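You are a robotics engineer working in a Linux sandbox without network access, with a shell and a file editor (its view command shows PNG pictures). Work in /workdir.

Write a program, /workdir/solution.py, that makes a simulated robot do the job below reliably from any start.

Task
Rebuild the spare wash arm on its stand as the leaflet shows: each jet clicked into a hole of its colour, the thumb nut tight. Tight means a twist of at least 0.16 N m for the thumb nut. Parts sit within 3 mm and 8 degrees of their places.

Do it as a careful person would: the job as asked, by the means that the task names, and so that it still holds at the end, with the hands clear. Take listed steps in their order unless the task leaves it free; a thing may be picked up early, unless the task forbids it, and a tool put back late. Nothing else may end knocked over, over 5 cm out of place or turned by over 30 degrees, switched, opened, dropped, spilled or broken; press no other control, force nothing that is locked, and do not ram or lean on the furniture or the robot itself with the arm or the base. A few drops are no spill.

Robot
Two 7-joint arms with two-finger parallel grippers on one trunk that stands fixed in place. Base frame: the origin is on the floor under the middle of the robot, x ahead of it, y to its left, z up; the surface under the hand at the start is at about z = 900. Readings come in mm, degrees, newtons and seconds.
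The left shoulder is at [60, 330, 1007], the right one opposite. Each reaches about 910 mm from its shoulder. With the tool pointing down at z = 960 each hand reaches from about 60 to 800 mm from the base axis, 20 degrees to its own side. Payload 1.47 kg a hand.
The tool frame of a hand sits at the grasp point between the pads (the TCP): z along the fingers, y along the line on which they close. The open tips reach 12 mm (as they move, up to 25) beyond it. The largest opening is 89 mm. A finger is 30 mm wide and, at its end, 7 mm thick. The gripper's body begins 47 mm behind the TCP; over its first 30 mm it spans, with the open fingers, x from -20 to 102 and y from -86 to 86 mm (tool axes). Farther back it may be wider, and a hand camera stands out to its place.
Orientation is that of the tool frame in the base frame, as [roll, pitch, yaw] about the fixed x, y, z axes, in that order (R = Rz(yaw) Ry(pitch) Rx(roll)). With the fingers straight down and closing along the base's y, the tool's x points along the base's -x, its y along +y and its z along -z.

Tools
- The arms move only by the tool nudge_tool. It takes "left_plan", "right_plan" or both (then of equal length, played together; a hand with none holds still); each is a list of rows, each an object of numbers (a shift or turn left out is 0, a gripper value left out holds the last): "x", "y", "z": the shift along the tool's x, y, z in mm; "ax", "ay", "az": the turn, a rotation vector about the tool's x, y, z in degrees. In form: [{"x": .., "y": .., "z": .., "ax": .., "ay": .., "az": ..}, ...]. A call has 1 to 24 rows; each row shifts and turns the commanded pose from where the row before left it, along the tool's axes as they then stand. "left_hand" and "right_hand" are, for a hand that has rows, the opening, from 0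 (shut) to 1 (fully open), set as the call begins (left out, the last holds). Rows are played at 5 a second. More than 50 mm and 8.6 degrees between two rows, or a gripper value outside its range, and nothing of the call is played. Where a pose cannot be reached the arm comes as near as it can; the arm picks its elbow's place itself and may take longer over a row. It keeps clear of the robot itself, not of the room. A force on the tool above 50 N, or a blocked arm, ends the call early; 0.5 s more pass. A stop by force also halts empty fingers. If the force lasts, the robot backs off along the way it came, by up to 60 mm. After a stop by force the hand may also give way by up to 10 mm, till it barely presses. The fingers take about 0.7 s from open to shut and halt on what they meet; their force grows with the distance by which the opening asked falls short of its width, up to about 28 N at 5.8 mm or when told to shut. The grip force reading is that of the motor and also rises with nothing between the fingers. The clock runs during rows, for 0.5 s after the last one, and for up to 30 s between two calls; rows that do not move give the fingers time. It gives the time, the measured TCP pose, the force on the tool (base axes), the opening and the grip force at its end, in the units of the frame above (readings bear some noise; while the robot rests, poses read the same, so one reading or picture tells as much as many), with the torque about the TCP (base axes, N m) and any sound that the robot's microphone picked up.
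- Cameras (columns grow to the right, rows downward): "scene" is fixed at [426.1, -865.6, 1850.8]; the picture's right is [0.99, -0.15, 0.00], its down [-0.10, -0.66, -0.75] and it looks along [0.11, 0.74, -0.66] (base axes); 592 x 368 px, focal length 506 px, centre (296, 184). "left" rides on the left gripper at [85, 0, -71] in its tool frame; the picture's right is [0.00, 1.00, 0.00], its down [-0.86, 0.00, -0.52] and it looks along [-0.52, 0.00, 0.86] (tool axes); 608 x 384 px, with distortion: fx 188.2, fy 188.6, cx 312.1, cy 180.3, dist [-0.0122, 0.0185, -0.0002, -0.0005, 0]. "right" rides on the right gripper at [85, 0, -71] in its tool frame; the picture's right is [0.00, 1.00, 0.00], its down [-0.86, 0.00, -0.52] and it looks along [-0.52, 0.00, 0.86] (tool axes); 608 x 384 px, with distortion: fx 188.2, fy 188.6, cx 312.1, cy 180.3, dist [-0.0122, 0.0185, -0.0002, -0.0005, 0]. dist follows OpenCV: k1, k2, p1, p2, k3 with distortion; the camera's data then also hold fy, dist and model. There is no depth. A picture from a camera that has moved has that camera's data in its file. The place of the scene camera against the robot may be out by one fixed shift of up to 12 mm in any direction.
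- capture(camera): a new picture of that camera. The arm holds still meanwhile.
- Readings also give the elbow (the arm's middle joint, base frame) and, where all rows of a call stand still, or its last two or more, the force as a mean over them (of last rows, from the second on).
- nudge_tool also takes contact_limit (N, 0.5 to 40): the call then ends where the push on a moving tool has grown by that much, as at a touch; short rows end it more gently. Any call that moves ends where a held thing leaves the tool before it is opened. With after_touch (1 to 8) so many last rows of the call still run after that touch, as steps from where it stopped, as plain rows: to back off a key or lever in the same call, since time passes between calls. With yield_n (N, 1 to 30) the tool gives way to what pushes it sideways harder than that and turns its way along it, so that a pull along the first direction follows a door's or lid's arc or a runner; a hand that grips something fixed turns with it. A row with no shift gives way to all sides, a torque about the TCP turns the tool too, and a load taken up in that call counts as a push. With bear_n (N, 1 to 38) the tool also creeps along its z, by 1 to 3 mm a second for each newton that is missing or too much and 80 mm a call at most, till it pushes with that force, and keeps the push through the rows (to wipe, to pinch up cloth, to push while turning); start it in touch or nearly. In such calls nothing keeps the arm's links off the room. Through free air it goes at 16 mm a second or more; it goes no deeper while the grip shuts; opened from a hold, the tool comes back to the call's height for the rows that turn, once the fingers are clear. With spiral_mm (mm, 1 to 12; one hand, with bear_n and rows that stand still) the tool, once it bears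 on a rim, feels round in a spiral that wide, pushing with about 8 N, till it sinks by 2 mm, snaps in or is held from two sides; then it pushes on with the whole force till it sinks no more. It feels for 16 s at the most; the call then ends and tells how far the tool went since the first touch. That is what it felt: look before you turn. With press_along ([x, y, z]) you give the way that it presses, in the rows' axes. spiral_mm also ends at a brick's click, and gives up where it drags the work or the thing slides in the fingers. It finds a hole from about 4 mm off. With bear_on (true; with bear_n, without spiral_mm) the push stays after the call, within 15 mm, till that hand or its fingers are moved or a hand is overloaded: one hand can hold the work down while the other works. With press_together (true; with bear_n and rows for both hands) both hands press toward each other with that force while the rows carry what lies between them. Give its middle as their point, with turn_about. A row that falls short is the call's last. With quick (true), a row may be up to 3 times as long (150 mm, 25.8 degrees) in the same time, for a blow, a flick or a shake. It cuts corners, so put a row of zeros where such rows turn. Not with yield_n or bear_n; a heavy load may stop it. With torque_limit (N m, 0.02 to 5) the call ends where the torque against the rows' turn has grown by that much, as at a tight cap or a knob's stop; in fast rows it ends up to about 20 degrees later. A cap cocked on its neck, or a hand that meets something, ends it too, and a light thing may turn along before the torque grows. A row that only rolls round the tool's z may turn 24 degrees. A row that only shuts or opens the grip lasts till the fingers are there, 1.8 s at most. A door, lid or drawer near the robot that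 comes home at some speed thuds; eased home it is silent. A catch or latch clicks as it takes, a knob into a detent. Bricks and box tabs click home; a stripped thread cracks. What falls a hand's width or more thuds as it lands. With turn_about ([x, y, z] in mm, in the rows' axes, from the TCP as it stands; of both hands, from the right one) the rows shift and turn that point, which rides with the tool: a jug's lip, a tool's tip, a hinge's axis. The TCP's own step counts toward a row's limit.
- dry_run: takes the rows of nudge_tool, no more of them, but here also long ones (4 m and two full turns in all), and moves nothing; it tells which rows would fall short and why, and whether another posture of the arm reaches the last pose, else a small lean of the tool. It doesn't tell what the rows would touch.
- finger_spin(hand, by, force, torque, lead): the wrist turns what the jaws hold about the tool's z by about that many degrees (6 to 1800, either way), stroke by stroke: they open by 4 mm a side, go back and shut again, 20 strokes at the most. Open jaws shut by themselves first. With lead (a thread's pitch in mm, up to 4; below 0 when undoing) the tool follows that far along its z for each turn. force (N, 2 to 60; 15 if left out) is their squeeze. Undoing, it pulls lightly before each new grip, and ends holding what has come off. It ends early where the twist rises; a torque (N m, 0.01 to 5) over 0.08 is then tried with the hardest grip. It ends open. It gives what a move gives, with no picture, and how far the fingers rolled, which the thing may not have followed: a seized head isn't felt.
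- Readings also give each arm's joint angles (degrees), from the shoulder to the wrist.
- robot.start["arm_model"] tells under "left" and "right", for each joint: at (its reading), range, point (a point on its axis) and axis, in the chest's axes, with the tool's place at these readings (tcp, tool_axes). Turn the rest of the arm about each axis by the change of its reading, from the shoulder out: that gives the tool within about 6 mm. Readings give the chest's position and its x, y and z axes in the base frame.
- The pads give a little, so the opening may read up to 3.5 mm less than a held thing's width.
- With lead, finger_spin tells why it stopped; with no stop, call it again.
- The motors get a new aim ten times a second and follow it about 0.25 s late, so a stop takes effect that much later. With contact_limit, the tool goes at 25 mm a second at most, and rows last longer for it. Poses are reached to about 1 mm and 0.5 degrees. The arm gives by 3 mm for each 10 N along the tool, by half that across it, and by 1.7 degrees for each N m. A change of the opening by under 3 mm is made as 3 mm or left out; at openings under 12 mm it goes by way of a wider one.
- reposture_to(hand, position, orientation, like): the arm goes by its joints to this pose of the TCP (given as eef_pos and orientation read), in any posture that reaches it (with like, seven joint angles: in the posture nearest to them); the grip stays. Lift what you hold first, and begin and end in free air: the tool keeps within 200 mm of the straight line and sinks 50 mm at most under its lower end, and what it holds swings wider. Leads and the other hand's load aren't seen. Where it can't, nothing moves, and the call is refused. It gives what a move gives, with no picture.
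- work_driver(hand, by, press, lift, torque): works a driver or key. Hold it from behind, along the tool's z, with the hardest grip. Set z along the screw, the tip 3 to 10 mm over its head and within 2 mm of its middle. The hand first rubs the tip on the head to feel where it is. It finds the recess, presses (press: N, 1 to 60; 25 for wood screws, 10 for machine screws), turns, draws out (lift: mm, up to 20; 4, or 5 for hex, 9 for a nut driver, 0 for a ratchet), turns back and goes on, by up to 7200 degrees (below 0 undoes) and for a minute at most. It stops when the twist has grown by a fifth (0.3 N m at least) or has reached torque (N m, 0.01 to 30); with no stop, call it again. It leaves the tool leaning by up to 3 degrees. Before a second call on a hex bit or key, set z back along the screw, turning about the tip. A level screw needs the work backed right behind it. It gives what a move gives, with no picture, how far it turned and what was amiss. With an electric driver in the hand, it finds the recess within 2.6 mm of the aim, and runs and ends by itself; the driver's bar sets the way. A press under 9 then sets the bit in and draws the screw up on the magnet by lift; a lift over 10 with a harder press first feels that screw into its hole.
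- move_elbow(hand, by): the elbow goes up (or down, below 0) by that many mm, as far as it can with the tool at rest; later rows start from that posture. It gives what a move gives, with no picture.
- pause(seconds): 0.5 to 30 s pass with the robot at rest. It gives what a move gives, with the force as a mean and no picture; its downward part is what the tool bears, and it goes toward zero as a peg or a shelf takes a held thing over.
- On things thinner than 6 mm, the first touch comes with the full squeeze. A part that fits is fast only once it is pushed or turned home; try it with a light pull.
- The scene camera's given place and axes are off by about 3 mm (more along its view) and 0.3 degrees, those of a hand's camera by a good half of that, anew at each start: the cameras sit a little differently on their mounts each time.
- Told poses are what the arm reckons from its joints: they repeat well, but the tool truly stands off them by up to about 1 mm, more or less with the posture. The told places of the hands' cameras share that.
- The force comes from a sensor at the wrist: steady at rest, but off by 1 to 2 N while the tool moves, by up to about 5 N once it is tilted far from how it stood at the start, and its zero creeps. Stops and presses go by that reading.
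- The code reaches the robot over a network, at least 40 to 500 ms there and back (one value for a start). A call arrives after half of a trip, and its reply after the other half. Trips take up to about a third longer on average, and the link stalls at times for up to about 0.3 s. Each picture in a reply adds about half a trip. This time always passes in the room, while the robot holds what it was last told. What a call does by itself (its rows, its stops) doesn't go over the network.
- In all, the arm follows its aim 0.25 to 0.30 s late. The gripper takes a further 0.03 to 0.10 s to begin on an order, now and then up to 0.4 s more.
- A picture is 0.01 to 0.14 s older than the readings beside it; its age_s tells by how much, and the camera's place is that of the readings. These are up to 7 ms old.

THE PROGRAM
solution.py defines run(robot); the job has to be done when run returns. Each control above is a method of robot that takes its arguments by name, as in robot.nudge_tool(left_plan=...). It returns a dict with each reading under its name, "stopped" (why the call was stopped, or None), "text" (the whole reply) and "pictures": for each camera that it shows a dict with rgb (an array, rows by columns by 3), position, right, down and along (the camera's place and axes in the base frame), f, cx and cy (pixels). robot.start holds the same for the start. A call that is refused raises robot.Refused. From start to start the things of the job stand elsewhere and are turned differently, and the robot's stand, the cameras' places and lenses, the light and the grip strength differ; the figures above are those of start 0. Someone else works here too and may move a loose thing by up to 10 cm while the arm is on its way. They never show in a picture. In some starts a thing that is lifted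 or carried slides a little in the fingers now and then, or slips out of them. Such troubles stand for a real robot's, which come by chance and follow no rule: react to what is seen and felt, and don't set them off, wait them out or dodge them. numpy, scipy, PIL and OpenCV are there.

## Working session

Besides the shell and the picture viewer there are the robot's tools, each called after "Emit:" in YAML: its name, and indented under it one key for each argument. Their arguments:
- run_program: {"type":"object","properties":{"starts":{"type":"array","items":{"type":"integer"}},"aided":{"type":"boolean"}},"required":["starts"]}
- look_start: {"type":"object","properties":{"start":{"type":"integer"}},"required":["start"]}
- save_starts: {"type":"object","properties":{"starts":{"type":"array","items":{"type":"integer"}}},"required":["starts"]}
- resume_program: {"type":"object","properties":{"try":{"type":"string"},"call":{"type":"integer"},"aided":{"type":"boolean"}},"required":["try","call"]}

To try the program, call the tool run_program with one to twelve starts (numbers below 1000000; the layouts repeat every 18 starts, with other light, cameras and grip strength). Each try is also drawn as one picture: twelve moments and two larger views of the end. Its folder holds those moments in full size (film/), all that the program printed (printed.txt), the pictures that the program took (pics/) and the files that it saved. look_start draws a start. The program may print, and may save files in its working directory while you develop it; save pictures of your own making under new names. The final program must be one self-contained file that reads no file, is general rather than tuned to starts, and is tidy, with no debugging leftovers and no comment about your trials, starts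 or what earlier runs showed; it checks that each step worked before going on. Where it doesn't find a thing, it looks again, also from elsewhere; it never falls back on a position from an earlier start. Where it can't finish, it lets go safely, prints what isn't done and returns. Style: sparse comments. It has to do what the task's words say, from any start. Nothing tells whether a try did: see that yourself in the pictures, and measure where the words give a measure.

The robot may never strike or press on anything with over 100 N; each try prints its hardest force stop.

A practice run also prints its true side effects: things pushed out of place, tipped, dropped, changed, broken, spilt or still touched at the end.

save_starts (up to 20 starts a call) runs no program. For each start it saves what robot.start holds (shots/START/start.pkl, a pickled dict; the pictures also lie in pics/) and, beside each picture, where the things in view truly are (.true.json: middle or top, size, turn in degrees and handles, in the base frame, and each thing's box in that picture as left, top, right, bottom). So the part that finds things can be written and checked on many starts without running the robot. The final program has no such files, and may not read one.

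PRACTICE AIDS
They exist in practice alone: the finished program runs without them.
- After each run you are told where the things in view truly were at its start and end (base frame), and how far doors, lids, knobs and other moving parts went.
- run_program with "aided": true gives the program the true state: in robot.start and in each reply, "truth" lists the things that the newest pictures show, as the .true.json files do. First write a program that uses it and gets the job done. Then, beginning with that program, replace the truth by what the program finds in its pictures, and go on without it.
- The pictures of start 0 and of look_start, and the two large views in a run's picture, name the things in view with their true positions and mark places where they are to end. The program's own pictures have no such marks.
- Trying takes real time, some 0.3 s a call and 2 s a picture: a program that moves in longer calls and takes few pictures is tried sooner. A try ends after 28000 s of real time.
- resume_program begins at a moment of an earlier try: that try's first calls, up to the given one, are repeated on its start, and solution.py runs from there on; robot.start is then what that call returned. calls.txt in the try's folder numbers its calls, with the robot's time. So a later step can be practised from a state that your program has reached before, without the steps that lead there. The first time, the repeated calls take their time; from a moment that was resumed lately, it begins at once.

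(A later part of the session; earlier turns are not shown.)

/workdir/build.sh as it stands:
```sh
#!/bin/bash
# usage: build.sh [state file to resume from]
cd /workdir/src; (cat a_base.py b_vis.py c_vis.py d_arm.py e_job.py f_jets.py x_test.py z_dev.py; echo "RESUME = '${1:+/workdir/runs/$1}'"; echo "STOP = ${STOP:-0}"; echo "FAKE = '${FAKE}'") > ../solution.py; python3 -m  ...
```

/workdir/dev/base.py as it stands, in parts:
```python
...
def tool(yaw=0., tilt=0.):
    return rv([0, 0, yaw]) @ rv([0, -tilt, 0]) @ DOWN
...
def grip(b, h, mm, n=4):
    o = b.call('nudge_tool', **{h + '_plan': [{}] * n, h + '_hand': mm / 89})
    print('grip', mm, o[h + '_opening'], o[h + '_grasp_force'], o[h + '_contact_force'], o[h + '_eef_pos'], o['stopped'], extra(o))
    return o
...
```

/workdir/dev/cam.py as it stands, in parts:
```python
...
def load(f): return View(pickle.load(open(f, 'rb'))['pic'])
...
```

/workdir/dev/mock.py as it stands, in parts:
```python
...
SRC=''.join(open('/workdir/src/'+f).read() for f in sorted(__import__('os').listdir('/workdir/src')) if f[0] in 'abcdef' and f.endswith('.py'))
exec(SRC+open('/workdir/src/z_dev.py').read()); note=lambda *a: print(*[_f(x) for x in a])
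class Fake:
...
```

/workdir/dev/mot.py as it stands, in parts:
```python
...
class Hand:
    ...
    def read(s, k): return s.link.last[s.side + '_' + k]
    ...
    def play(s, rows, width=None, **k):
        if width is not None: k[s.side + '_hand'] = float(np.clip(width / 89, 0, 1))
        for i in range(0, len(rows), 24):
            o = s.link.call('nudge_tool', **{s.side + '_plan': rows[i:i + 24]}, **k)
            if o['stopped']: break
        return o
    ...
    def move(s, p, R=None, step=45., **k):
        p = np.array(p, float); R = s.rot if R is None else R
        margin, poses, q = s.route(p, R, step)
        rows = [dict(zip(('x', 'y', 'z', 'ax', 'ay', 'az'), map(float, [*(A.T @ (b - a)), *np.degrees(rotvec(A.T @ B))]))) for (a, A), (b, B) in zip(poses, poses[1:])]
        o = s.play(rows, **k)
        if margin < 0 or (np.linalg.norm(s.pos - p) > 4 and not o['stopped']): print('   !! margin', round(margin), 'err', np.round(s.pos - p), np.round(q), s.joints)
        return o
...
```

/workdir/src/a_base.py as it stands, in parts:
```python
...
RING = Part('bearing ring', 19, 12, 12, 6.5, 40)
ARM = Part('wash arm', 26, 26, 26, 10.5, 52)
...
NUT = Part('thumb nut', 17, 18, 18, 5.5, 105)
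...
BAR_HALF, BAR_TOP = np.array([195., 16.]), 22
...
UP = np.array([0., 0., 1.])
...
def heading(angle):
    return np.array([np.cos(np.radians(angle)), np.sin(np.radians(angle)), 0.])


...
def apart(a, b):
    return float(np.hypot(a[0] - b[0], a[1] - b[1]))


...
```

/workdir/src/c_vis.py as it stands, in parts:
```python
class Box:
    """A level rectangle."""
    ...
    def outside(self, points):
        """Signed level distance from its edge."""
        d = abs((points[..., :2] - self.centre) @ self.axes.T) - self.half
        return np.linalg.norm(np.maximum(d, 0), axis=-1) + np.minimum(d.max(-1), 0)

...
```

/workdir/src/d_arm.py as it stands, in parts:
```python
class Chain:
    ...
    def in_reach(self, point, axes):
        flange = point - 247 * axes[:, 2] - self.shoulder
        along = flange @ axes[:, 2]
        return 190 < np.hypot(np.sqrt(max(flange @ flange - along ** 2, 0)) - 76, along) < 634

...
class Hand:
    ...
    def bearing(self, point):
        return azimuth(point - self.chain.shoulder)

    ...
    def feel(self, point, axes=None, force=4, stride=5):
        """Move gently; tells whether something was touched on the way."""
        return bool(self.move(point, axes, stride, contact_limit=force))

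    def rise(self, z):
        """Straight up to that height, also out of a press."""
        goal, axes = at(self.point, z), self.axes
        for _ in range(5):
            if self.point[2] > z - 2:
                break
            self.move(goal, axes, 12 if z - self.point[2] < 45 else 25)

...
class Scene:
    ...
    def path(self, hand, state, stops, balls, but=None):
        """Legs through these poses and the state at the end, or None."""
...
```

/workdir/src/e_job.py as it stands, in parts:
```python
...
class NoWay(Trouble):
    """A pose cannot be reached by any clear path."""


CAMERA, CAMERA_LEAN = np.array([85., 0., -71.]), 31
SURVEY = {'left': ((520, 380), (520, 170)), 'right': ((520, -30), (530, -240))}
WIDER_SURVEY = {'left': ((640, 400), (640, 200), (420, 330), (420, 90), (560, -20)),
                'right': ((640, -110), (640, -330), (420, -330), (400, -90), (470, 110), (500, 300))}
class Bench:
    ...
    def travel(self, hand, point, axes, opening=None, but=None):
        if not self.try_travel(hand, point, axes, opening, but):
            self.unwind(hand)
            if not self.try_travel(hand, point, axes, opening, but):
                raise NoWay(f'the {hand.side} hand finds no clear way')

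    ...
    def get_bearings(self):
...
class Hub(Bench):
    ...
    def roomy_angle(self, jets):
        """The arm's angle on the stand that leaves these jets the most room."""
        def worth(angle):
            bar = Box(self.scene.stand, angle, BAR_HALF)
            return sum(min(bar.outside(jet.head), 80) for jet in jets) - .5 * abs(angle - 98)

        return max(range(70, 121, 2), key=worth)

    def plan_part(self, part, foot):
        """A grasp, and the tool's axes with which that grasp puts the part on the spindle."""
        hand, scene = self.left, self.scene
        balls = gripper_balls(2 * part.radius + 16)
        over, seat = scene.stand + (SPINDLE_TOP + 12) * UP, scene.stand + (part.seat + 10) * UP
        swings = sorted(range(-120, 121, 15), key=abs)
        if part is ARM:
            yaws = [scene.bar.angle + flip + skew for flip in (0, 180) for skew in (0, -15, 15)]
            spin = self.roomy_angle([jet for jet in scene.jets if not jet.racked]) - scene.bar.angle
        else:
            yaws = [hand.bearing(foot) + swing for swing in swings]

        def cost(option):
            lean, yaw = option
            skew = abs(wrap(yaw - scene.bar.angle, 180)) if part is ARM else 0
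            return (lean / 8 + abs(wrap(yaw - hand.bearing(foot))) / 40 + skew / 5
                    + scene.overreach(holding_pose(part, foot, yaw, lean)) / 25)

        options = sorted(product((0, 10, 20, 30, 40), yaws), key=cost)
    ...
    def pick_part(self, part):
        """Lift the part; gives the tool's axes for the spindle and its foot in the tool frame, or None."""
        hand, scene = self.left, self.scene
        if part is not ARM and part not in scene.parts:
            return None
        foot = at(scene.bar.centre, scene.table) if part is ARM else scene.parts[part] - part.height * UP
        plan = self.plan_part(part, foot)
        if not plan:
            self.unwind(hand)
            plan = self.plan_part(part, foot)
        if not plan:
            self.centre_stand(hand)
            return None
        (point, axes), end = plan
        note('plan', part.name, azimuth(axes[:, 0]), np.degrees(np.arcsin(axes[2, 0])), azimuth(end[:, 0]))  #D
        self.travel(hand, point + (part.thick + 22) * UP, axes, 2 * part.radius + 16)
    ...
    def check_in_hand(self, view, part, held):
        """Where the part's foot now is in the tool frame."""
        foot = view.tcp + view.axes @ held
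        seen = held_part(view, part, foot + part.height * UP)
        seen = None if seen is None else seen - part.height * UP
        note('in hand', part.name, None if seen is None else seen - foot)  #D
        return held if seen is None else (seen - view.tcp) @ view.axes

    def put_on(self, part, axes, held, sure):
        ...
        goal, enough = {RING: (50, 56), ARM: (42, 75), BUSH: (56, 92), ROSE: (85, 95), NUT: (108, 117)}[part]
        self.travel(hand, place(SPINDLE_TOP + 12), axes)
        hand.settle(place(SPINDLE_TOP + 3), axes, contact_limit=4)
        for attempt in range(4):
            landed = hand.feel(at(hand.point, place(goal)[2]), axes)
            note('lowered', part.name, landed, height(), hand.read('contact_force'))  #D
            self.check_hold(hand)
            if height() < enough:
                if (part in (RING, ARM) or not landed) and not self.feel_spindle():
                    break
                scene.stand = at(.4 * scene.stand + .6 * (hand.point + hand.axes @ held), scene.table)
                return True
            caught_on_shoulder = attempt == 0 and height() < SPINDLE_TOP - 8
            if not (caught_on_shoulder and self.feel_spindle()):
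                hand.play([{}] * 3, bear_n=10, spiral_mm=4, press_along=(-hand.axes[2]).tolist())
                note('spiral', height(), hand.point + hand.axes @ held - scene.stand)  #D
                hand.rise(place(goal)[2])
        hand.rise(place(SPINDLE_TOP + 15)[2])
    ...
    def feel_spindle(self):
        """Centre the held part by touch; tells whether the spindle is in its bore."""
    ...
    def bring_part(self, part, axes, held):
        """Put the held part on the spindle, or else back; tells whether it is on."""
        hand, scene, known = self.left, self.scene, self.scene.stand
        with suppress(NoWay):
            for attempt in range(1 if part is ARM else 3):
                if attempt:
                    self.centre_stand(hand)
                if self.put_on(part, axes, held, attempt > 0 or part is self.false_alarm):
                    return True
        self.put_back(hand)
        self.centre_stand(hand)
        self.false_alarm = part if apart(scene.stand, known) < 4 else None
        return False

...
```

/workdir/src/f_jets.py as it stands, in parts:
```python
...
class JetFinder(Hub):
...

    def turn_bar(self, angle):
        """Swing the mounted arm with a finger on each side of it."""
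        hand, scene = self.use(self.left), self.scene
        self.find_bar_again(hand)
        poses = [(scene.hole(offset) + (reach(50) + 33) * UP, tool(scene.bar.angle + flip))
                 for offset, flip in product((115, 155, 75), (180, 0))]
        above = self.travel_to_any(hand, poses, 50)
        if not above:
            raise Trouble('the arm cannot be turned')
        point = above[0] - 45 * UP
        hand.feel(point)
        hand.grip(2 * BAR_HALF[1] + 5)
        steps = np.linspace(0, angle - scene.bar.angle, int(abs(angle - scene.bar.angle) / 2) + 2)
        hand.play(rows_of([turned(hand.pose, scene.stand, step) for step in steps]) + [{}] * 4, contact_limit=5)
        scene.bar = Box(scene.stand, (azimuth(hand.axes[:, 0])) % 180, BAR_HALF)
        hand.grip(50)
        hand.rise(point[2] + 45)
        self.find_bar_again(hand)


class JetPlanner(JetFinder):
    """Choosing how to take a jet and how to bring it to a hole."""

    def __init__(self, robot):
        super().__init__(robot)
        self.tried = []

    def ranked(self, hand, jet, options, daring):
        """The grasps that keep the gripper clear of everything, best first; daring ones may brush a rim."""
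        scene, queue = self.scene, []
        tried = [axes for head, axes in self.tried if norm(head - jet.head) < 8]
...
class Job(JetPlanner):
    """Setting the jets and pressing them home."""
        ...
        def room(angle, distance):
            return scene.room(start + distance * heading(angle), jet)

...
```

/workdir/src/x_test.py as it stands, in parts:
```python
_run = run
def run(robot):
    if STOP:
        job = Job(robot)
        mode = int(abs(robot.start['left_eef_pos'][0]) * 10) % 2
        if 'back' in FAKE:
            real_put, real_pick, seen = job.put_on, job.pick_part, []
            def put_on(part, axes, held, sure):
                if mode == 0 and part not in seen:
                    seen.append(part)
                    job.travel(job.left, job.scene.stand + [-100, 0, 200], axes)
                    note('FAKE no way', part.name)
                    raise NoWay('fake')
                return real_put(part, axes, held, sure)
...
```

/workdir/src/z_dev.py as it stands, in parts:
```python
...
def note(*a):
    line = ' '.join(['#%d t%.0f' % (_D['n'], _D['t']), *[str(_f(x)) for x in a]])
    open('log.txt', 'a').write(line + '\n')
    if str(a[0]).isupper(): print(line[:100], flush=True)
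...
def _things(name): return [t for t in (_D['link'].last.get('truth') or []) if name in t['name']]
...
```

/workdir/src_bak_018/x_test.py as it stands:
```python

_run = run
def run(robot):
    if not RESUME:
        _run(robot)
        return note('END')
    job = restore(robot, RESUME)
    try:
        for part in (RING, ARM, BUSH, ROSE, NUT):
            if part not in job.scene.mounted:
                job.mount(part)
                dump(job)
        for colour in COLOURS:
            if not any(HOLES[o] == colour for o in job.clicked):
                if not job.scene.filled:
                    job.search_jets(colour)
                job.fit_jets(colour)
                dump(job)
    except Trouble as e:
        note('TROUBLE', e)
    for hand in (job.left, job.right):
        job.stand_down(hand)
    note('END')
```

```bash
cd /workdir; cp -r src src_bak_v4; python3 - <<'EOF'
import re
e=open('src/e_job.py').read(); f=open('src/f_jets.py').read()
def sub(s,a,b):
    assert s.count(a)==1,(a,s.count(a)); return s.replace(a,b)
i=f.index('    def turn_bar(self, angle):'); j=f.index('\n\nclass JetPlanner')
turn_bar=f[i:j]; f=f[:i].rstrip('\n')+'\n'+f[j:]
e=sub(e,'''    """A pose cannot be reached by any clear path."""
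''','''    """A pose cannot be reached by any clear path."""


class Askew(Trouble):
    """The held part does not sit square in the fingers."""
''')
e=sub(e,'''        """The arm's angle on the stand that leaves these jets the most room."""
        def worth(angle):
            bar = Box(self.scene.stand, angle, BAR_HALF)
            return sum(min(bar.outside(jet.head), 80) for jet in jets) - .5 * abs(angle - 98)

        return max(range(70, 121, 2), key=worth)
''','''        """The arm's angle on the stand that leaves the loose hub parts and these jets the most room."""
        def worth(angle):
            bar = Box(self.scene.stand, angle, BAR_HALF)
            gaps = [bar.outside(top) - part.radius for part, top in self.scene.parts.items()]
            return (sum(6 * min(gap, 25) + min(gap, 50) for gap in gaps)
                    + sum(min(bar.outside(jet.head), 80) for jet in jets) - .5 * abs(angle - 98))

        return max(range(70, 121, 2), key=worth)

'''+turn_bar+'''
    def uncover(self, part):
        """Turn the mounted arm away if it hangs over the part; tells whether the way up is free."""
        scene, known, top = self.scene, self.scene.stand, self.scene.parts[part]
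        if scene.bar.outside(top) < part.radius + 15:
            note('UNCOVER', part.name, scene.bar.angle, self.roomy_angle([]))  #D
            self.turn_bar(self.roomy_angle([]))
            if apart(scene.stand, known) < 6:
                scene.stand = known
        return scene.bar.outside(top) > part.radius + 4
''')
e=sub(e,'''        if part is not ARM and part not in scene.parts:
            return None
''','''        if part is not ARM and part not in scene.parts:
            return None
        if ARM in scene.mounted and not self.uncover(part):
            return None
''')
e=sub(e,'''            spin = self.roomy_angle([jet for jet in scene.jets if not jet.racked]) - scene.bar.angle
''','''            spin = self.roomy_angle([jet for jet in scene.jets if not jet.racked]) - scene.bar.angle
            if 'cover' in FAKE: spin = 94 - scene.bar.angle  #D
''')
e=sub(e,'''        return held if seen is None else (seen - view.tcp) @ view.axes
''','''        if 'askew' in FAKE and part is not self.false_alarm: seen = None  #D
        if seen is None and part not in (ARM, self.false_alarm):
            raise Askew(f'the {part.name} has tipped in the fingers')
        return held if seen is None else (seen - view.tcp) @ view.axes
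''')
e=sub(e,'with suppress(NoWay):\n            for attempt in range(1 if','with suppress(NoWay, Askew):\n            for attempt in range(1 if')
e=sub(e,'''                if (part in (RING, ARM) or not landed) and not self.feel_spindle():
''','''                doubtful = not landed or (attempt > 0 and part is not NUT)
                if (part in (RING, ARM) or doubtful) and not self.feel_spindle():
''')
open('src/e_job.py','w').write(e); open('src/f_jets.py','w').write(f)
EOF
diff -r src_bak_v4 src | head -150; STOP=5 FAKE=cover ./build.sh
```

```text
diff -r src_bak_v4/e_job.py src/e_job.py
9a10,13
> class Askew(Trouble):
>     """The held part does not sit square in the fingers."""
> 
> 
340c344
<         """The arm's angle on the stand that leaves these jets the most room."""
---
>         """The arm's angle on the stand that leaves the loose hub parts and these jets the most room."""
343c347,349
<             return sum(min(bar.outside(jet.head), 80) for jet in jets) - .5 * abs(angle - 98)
---
>             gaps = [bar.outside(top) - part.radius for part, top in self.scene.parts.items()]
>             return (sum(6 * min(gap, 25) + min(gap, 50) for gap in gaps)
>                     + sum(min(bar.outside(jet.head), 80) for jet in jets) - .5 * abs(angle - 98))
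346a353,381
>     def turn_bar(self, angle):
>         """Swing the mounted arm with a finger on each side of it."""
>         hand, scene = self.use(self.left), self.scene
>         self.find_bar_again(hand)
>         poses = [(scene.hole(offset) + (reach(50) + 33) * UP, tool(scene.bar.angle + flip))
>                  for offset, flip in product((115, 155, 75), (180, 0))]
>         above = self.travel_to_any(hand, poses, 50)
>         if not above:
>             raise Trouble('the arm cannot be turned')
>         point = above[0] - 45 * UP
>         hand.feel(point)
>         hand.grip(2 * BAR_HALF[1] + 5)
>         steps = np.linspace(0, angle - scene.bar.angle, int(abs(angle - scene.bar.angle) / 2) + 2)
>         hand.play(rows_of([turned(hand.pose, scene.stand, step) for step in steps]) + [{}] * 4, contact_limit=5)
>         scene.bar = Box(scene.stand, (azimuth(hand.axes[:, 0])) % 180, BAR_HALF)
>         hand.grip(50)
>         hand.rise(point[2] + 45)
>         self.find_bar_again(hand)
> 
>     def uncover(self, part):
>         """Turn the mounted arm away if it hangs over the part; tells whether the way up is free."""
>         scene, known, top = self.scene, self.scene.stand, self.scene.parts[part]
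>         if scene.bar.outside(top) < part.radius + 15:
>             note('UNCOVER', part.name, scene.bar.angle, self.roomy_angle([]))  #D
>             self.turn_bar(self.roomy_angle([]))
>             if apart(scene.stand, known) < 6:
>                 scene.stand = known
>         return scene.bar.outside(top) > part.radius + 4
> 
355a391
>             if 'cover' in FAKE: spin = 94 - scene.bar.angle  #D
414a451,452
>         if ARM in scene.mounted and not self.uncover(part):
>             return None
459a498,500
>         if 'askew' in FAKE and part is not self.false_alarm: seen = None  #D
>         if seen is None and part not in (ARM, self.false_alarm):
>             raise Askew(f'the {part.name} has tipped in the fingers')
487c528,529
<                 if (part in (RING, ARM) or not landed) and not self.feel_spindle():
---
>                 doubtful = not landed or (attempt > 0 and part is not NUT)
>                 if (part in (RING, ARM) or doubtful) and not self.feel_spindle():
519c561
<         with suppress(NoWay):
---
>         with suppress(NoWay, Askew):
diff -r src_bak_v4/f_jets.py src/f_jets.py
154,172d153
<     def turn_bar(self, angle):
<         """Swing the mounted arm with a finger on each side of it."""
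<         hand, scene = self.use(self.left), self.scene
<         self.find_bar_again(hand)
<         poses = [(scene.hole(offset) + (reach(50) + 33) * UP, tool(scene.bar.angle + flip))
<                  for offset, flip in product((115, 155, 75), (180, 0))]
<         above = self.travel_to_any(hand, poses, 50)
<         if not above:
<             raise Trouble('the arm cannot be turned')
<         point = above[0] - 45 * UP
<         hand.feel(point)
<         hand.grip(2 * BAR_HALF[1] + 5)
<         steps = np.linspace(0, angle - scene.bar.angle, int(abs(angle - scene.bar.angle) / 2) + 2)
<         hand.play(rows_of([turned(hand.pose, scene.stand, step) for step in steps]) + [{}] * 4, contact_limit=5)
<         scene.bar = Box(scene.stand, (azimuth(hand.axes[:, 0])) % 180, BAR_HALF)
<         hand.grip(50)
<         hand.rise(point[2] + 45)
<         self.find_bar_again(hand)
< 
2247 ../solution.py
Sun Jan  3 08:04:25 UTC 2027
```

Emit:
run_program:
  starts: [255]
  aided: true

```text
start 255: the program ran to its end; ended at 608 s after 309 calls; force stops 0; side effects: none; picture: runs/039_start255/film.png
truly, at the start (base frame, mm): spindle stand middle [642.0, -30.0, 959.0], turned -93.0 degrees; bearing ring middle [613.0, 234.0, 910.0], turned -2.0 degrees; spare wash arm middle [484.0, -33.0, 913.0], turned -84.0 degrees; hub bush middle [678.0, 256.0, 920.0], turned -79.0 degrees; rinse rose middle [664.0, 333.0, 911.0], turned -79.0 degrees; thumb nut middle [575.0, 318.0, 913.0], turned -79.0 degrees; spray jet middle [608.0, -348.0, 920.0], turned -90.0 degrees; spray jet middle [660.0, -261.0, 916.0], turned -96.0 degrees; spray jet middle [630.0, -204.0, 909.0], turned -74.0 degrees; spray jet middle [653.0, -348.0, 920.0],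 turned -90.0 degrees; spray jet middle [698.0, -292.0, 920.0], turned -90.0 degrees; spray jet middle [563.0, -348.0, 920.0], turned -90.0 degrees; spray jet middle [698.0, -348.0, 920.0], turned -90.0 degrees; spray jet middle [509.0, -328.0, 909.0], turned -171.0 degrees; jet tray middle [630.0, -320.0, 910.0], turned -90.0 degrees; hub parts tray middle [627.0, 287.0, 911.0], turned -79.0 degrees
truly, at the end (base frame, mm): spindle stand middle [643.0, -30.0, 959.0], turned -93.0 degrees; spare wash arm middle [643.0, -30.0, 965.0], turned -86.0 degrees; rinse rose middle [642.0, -29.0, 997.0], turned -78.0 degrees; thumb nut middle [643.0, -30.0, 1014.0], turned -105.0 degrees; spray jet middle [608.0, -348.0, 920.0], turned -90.0 degrees; spray jet middle [660.0, -261.0, 916.0], turned -96.0 degrees; spray jet middle [630.0, -204.0, 909.0], turned -74.0 degrees; spray jet middle [653.0, -348.0, 920.0], turned -90.0 degrees; spray jet middle [698.0, -292.0, 920.0], turned -90.0 degrees; spray jet middle [563.0, -348.0, 920.0], turned -90.0 degrees; spray jet middle [698.0, -348.0, 920.0], turned -90.0 degrees; spray jet middle [509.0, -328.0, 909.0], turned -171.0 degrees; jet tray middle [630.0, -320.0, 910.0], turned -90.0 degrees; hub parts tray middle [627.0, 287.0, 911.0], turned -79.0 degrees
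truly, parts that move: label drawer slides from 0 (shut) to 240 (open) mm: 0 at the start, 0 to 0 on the way, 0 at the end; scoop drawer slides from 0 (shut) to 240 (open) mm: 0 at the start, 0 to 0 on the way, 0 at the end
#309 t608 END
```

Emit:
run_program:
  starts: [255]
  aided: false

```text
start 255: the program ran to its end; ended at 593 s after 303 calls; force stops 0; side effects: none; picture: runs/040_start255/film.png
truly, at the start (base frame, mm): spindle stand middle [642.0, -30.0, 959.0], turned -93.0 degrees; bearing ring middle [613.0, 234.0, 910.0], turned -2.0 degrees; spare wash arm middle [484.0, -33.0, 913.0], turned -84.0 degrees; hub bush middle [678.0, 256.0, 920.0], turned -79.0 degrees; rinse rose middle [664.0, 333.0, 911.0], turned -79.0 degrees; thumb nut middle [575.0, 318.0, 913.0], turned -79.0 degrees; spray jet middle [608.0, -348.0, 920.0], turned -90.0 degrees; spray jet middle [660.0, -261.0, 916.0], turned -96.0 degrees; spray jet middle [630.0, -204.0, 909.0], turned -74.0 degrees; spray jet middle [653.0, -348.0, 920.0], turned -90.0 degrees; spray jet middle [698.0, -292.0, 920.0], turned -90.0 degrees; spray jet middle [563.0, -348.0, 920.0], turned -90.0 degrees; spray jet middle [698.0, -348.0, 920.0], turned -90.0 degrees; spray jet middle [509.0, -328.0, 909.0], turned -171.0 degrees; jet tray middle [630.0, -320.0, 910.0], turned -90.0 degrees; hub parts tray middle [627.0, 287.0, 911.0], turned -79.0 degrees
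truly, at the end (base frame, mm): spindle stand middle [643.0, -30.0, 959.0], turned -93.0 degrees; spare wash arm middle [643.0, -30.0, 965.0], turned -86.0 degrees; rinse rose middle [642.0, -30.0, 997.0], turned -81.0 degrees; thumb nut middle [643.0, -30.0, 1014.0], turned -108.0 degrees; spray jet middle [608.0, -348.0, 920.0], turned -90.0 degrees; spray jet middle [660.0, -261.0, 916.0], turned -96.0 degrees; spray jet middle [630.0, -204.0, 909.0], turned -74.0 degrees; spray jet middle [653.0, -348.0, 920.0], turned -90.0 degrees; spray jet middle [698.0, -292.0, 920.0], turned -90.0 degrees; spray jet middle [563.0, -348.0, 920.0], turned -90.0 degrees; spray jet middle [698.0, -348.0, 920.0], turned -90.0 degrees; spray jet middle [509.0, -328.0, 909.0], turned -171.0 degrees; jet tray middle [630.0, -320.0, 910.0], turned -90.0 degrees; hub parts tray middle [627.0, 287.0, 911.0], turned -79.0 degrees
truly, parts that move: label drawer slides from 0 (shut) to 240 (open) mm: 0 at the start, 0 to 0 on the way, 0 at the end; scoop drawer slides from 0 (shut) to 240 (open) mm: 0 at the start, 0 to 0 on the way, 0 at the end
#303 t593 END
```

```bash
cd /workdir; cut -c2-150 runs/040_start255/log.txt | grep -v "stroke\|twist"
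```

```text
29 t62 fix right 899.6 [-0.2 -0.9 0.4 0.2 -0. -0. ]
42 t91 fix left 900.0 [ 1.1 0.5 -0.2 -0.2 -0. -0.1]
42 t91 jets [bR bL bR bR yL yR rL rR]
45 t103 stays 0.79
45 t103 plan bearing ring -39.83 20.0 -31.75
57 t122 stays 0.42
57 t122 in hand bearing ring [ 0.2 -0.5 0. ]
61 t128 lowered bearing ring True 116.8 [ 0.6 -0.2 -0.4]
62 t136    > nudge_tool stopped in row 3 (left hand): it sank and bears again, or is held from two sides; the commanded pose is now the measured []
62 t136 spiral 41.19 [ 1.6 -0.9 41.2]
64 t138 lowered bearing ring False 49.8 [ 0.3 -0.5 -0.3]
69 t144 spindle [ 0.3 -0.2 -0.5] [-0.2 0.3 0. ]
73 t150 spindle [ 0. -0.6 0. ] [ 0.6 0. -0.9]
77 t155 plan wash arm -84.36 30.0 -86.0
90 t174 stays 0.48
90 t174 in hand wash arm [-0.3 -0.5 0. ]
93 t182 lowered wash arm True 52.01 [-0.2 0. -2. ]
98 t191 spindle [ 0.3 -4.9 0.5] [-0.4 4.6 -0.3]
105 t202 spindle [-4.5 -0.3 -0.3] [ 5.  0.3 -0.6]
108 t206 plan hub bush -6.78 20.0 -31.77
122 t227 stays 0.55
122 t227 in hand hub bush [ 0. -0.2 0. ]
126 t234 lowered hub bush True 72.21 [ 0.1 -0.2 -1.1]
145 t265 bear [30.7] [46.1] [14.4] [[-8.1 4.9]]
146 t268 bush top 0.24
147 t270 plan rinse rose -29.66 20.0 -31.76
160 t290 stays 0.5
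160 t290 in hand rinse rose [-0.1 -0.1 0. ]
164 t298 lowered rinse rose True 89.8 [ 0.1 -0.1 1. ]
166 t301 plan thumb nut -1.25 20.0 -31.75
178 t319 stays 0.54
178 t319 in hand thumb nut [ 0.1 -0.3 0. ]
186 t330 lowered thumb nut True 114.19 [ 0.7 -0.9 0.7]
303 t593 END
```

```bash
cd /workdir; sed -n 40,56p runs/037_start255/calls.txt | tr '\n' ';'; ls runs/040_start255 | grep state; python3 - <<'EOF'
s=open('/workdir/src/z_dev.py').read()
s=s.replace("def run(robot):\n    if STOP:","def run(robot):\n    if 'fresh' in FAKE:\n        import glob\n        robot.start.update(_pk.load(open(sorted(glob.glob('/workdir/runs/%s/state*.pk' % FAKE.split('=')[-1]))[0], 'rb'))['start'])\n    if STOP:")
open('/workdir/src/z_dev.py','w').write(s)
s=open('/workdir/src/x_test.py').read()
s=s.replace("def run(robot):\n    if STOP:","def run(robot):\n    if 'fresh' in FAKE:\n        import glob\n        robot.start.update(_pk.load(open(sorted(glob.glob('/workdir/runs/%s/state*.pk' % FAKE.split('=')[-1]))[0], 'rb'))['start'])\n    if STOP:")
open('/workdir/src/x_test.py','w').write(s)
EOF
grep -c fresh src/x_test.py src/z_dev.py; STOP=5 FAKE="cover fresh=040_start255" ./build.sh
```

```text
40 88.9 s nudge_tool;41 90.3 s pause;42 90.6 s capture;43 101.1 s nudge_tool;44 102.4 s pause;45 102.8 s capture;46 106.0 s nudge_tool;47 107.4 s pause;48 107.8 s capture;49 109.9 s nudge_tool;50 111.3 s pause;51 111.7 s capture;52 114.8 s nudge_tool;53 116.1 s pause;54 116.5 s capture;55 119.8 s nudge_tool;56 121.1 s pause;state108.pk
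state147.pk
state166.pk
state301.pk
state45.pk
state77.pk
src/x_test.py:1
src/z_dev.py:0
2250 ../solution.py
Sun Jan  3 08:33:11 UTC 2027
```

Emit:
resume_program:
  try: "037_start255"
  call: 45
  aided: true

```text
start 255: the program ran to its end; ended at 729 s after 322 calls; force stops 0; side effects: none; picture: runs/041_start255/film.png
truly, at the start (base frame, mm): spindle stand middle [642.0, -30.0, 959.0], turned -93.0 degrees; bearing ring middle [613.0, 234.0, 910.0], turned -2.0 degrees; spare wash arm middle [484.0, -33.0, 913.0], turned -84.0 degrees; hub bush middle [678.0, 256.0, 920.0], turned -79.0 degrees; rinse rose middle [664.0, 333.0, 911.0], turned -79.0 degrees; thumb nut middle [575.0, 318.0, 913.0], turned -79.0 degrees; spray jet middle [608.0, -348.0, 920.0], turned -90.0 degrees; spray jet middle [660.0, -261.0, 916.0], turned -96.0 degrees; spray jet middle [630.0, -204.0, 909.0], turned -74.0 degrees; spray jet middle [653.0, -348.0, 920.0], turned -90.0 degrees; spray jet middle [698.0, -292.0, 920.0], turned -90.0 degrees; spray jet middle [563.0, -348.0, 920.0], turned -90.0 degrees; spray jet middle [698.0, -348.0, 920.0], turned -90.0 degrees; spray jet middle [509.0, -328.0, 909.0], turned -171.0 degrees; jet tray middle [630.0, -320.0, 910.0], turned -90.0 degrees; hub parts tray middle [627.0, 287.0, 911.0], turned -79.0 degrees
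truly, at the end (base frame, mm): spindle stand middle [684.0, 58.0, 959.0], turned -95.0 degrees; spare wash arm middle [684.0, 58.0, 965.0], turned -63.0 degrees; rinse rose middle [683.0, 59.0, 997.0], turned -70.0 degrees; thumb nut middle [684.0, 59.0, 1014.0], turned -97.0 degrees; spray jet middle [608.0, -348.0, 920.0], turned -90.0 degrees; spray jet middle [660.0, -261.0, 916.0], turned -96.0 degrees; spray jet middle [630.0, -204.0, 909.0], turned -74.0 degrees; spray jet middle [653.0, -348.0, 920.0], turned -90.0 degrees; spray jet middle [698.0, -292.0, 920.0], turned -90.0 degrees; spray jet middle [563.0, -348.0, 920.0], turned -90.0 degrees; spray jet middle [698.0, -348.0, 920.0], turned -90.0 degrees; spray jet middle [509.0, -328.0, 909.0], turned -171.0 degrees; jet tray middle [630.0, -320.0, 910.0], turned -90.0 degrees; hub parts tray middle [627.0, 287.0, 911.0], turned -79.0 degrees
truly, parts that move: label drawer slides from 0 (shut) to 240 (open) mm: 0 at the start, 0 to 0 on the way, 0 at the end; scoop drawer slides from 0 (shut) to 240 (open) mm: 0 at the start, 0 to 0 on the way, 0 at the end
#131 t337 UNCOVER hub bush 94.17 118
#322 t728 END
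```

```bash
cd /workdir; cut -c2-150 runs/041_start255/log.txt | grep -v "stroke\|twist"
```

```text
27 t157 fix right 899.3 [-0.3 -0.8 0.6 0.2 -0. -0. ]
40 t187 fix left 900.1 [ 1.2 0.7 -0.4 -0.1 -0.1 -0.1]
40 t187 jets [bR bL bR bR yL yR rL rR]
40 t187    err hub bush [1.1 0.6]
40 t187    err thumb nut [0.3 0.9]
40 t187    err rinse rose [0.6 0.6]
40 t187    err bearing ring [0.7 0. ]
43 t198 stays 0.74
43 t198    err stand [-1.9 0.3]
43 t198 plan bearing ring -39.83 20.0 -23.59
46 t202    err bearing ring [ 0.5 -0.6]
54 t216 stays 0.41
54 t216 in hand bearing ring [-0.3 -0.3 0. ]
54 t216    err bearing ring [ 0.2 -0.4] dz 0.1 tilt 0
62 t227 lowered bearing ring True 102.19 [ 1.3 -0.8 -1.3]
67 t234 spindle [ 2.4 -1.  0.1] [-0.5 0.4 -0.7]
72 t242 spindle [-0.1 -1.5 -0.2] [1.2 2.1 0.2]
80 t251 lowered bearing ring True 103.4 [ 0. -0.3 -0.1]
81 t259    > nudge_tool stopped in row 3 (left hand): it sank and bears again, or is held from two sides; the commanded pose is now the measured []
81 t259 spiral 41.37 [ 2. -0.2 41.4]
83 t261 lowered bearing ring False 49.9 [ 0. -0.4 -0.4]
88 t268 spindle [ 0.4 -0.7 -0.5] [-0.2 0.3 0.1]
92 t274 spindle [-0.2 -1.4 0.5] [0. 0. 0.7]
97 t281 plan wash arm -84.35 30.0 -86.0
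101 t286    err spare wash [ 0.1 -0. ]
108 t298 stays 0.52
108 t298 in hand wash arm [-0.5 -0.4 0. ]
108 t298    err spare wash [-0.8 -0.2] dz -0.01 tilt 0
111 t307 lowered wash arm True 51.89 [-0.4 -0.6 -2. ]
116 t316 spindle [ 1.2 -4.1 0.1] [ 0.4 5.3 -0.1]
122 t325 spindle [-4.6 -0.3 -0.4] [4.9 0. 0.1]
131 t337 UNCOVER hub bush 94.17 118
134 t341 bar 6.63 [ 0.2 -0.1 0. ] 94.24 0.12
143 t362 bar 6.9 [0.4 0.5 0. ] 116.86 0.0
143 t362 plan hub bush -6.76 20.0 -23.58
146 t367    err hub bush [ 0.5 -0.2]
156 t383 stays 0.49
156 t383 in hand hub bush [-0.4 -0.1 0. ]
156 t383    err hub bush [ 0.1 -0.4] dz 0.49 tilt 1
162 t393 lowered hub bush True 72.6 [ 0. -0.1 -3.2]
181 t424 bear [31.5] [46.6] [14.7] [[-9.4 3.6]]
182 t427 bush top -0.02
183 t428 plan rinse rose -29.66 20.0 -23.58
187 t434    err rinse rose [-0.1 -0.3]
195 t446 stays 0.5
195 t446 in hand rinse rose [ 1.3 -0.6 0. ]
195 t446    err rinse rose [ 0.1 -0.6] dz 0.22 tilt 0
203 t458 lowered rinse rose True 90.41 [ 1. -0.6 1.3]
205 t461 plan thumb nut -1.24 20.0 -23.56
209 t466    err thumb nut [ 1. -0.2]
221 t484 stays 0.53
221 t484 in hand thumb nut [-0.2 0.1 0. ]
221 t484    err thumb nut [ 0.6 -0.1] dz 0.6 tilt 1
229 t494 lowered thumb nut True 113.9 [0.2 0.2 0.7]
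322 t728 END
```

```bash
cd /workdir; python3 - <<'EOF'
s=open('/workdir/src/x_test.py').read()
s=s.replace("    if STOP:\n        job = Job(robot)","""    if 'shove' in FAKE:
        job = Job(robot); job.get_bearings(); sc, h = job.scene, job.left
        old = sc.stand; sc.stand = None; rng = np.random.default_rng()
        for _ in range(500):
            new = old + rng.uniform(75, 100) * heading(rng.uniform(0, 360))
            if sc.room(new) > 78 and new[0] < 725: break
        else: new = old
        sc.stand = old
        for lean in (0, 10, 20):
            ax = tool(h.bearing(old), lean); p = old + 62 * UP - ax @ [0, 0, 16]
            if h.chain.in_reach(p + new - old + 70 * UP, ax) and h.chain.in_reach(p + 75 * UP, ax): break
        job.travel(h, p + 75 * UP, ax, 40); h.feel(p, ax); h.grip(0)
        h.move(h.point + new - old, stride=4); h.play([{}] * 3, yield_n=2); h.grip(40); h.rise(p[2] + 80)
        note('SHOVED', old, new, [t['centre'] for t in _things('stand')])
        sc.stand = new; job.travel(h, *h.ready, 89)
        robot.start.update(job.link.last)
    if STOP:
        job = Job(robot)""")
open('/workdir/src/x_test.py','w').write(s)
EOF
FAKE="shove" ./build.sh
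```

```text
2266 ../solution.py
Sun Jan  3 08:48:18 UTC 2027
```

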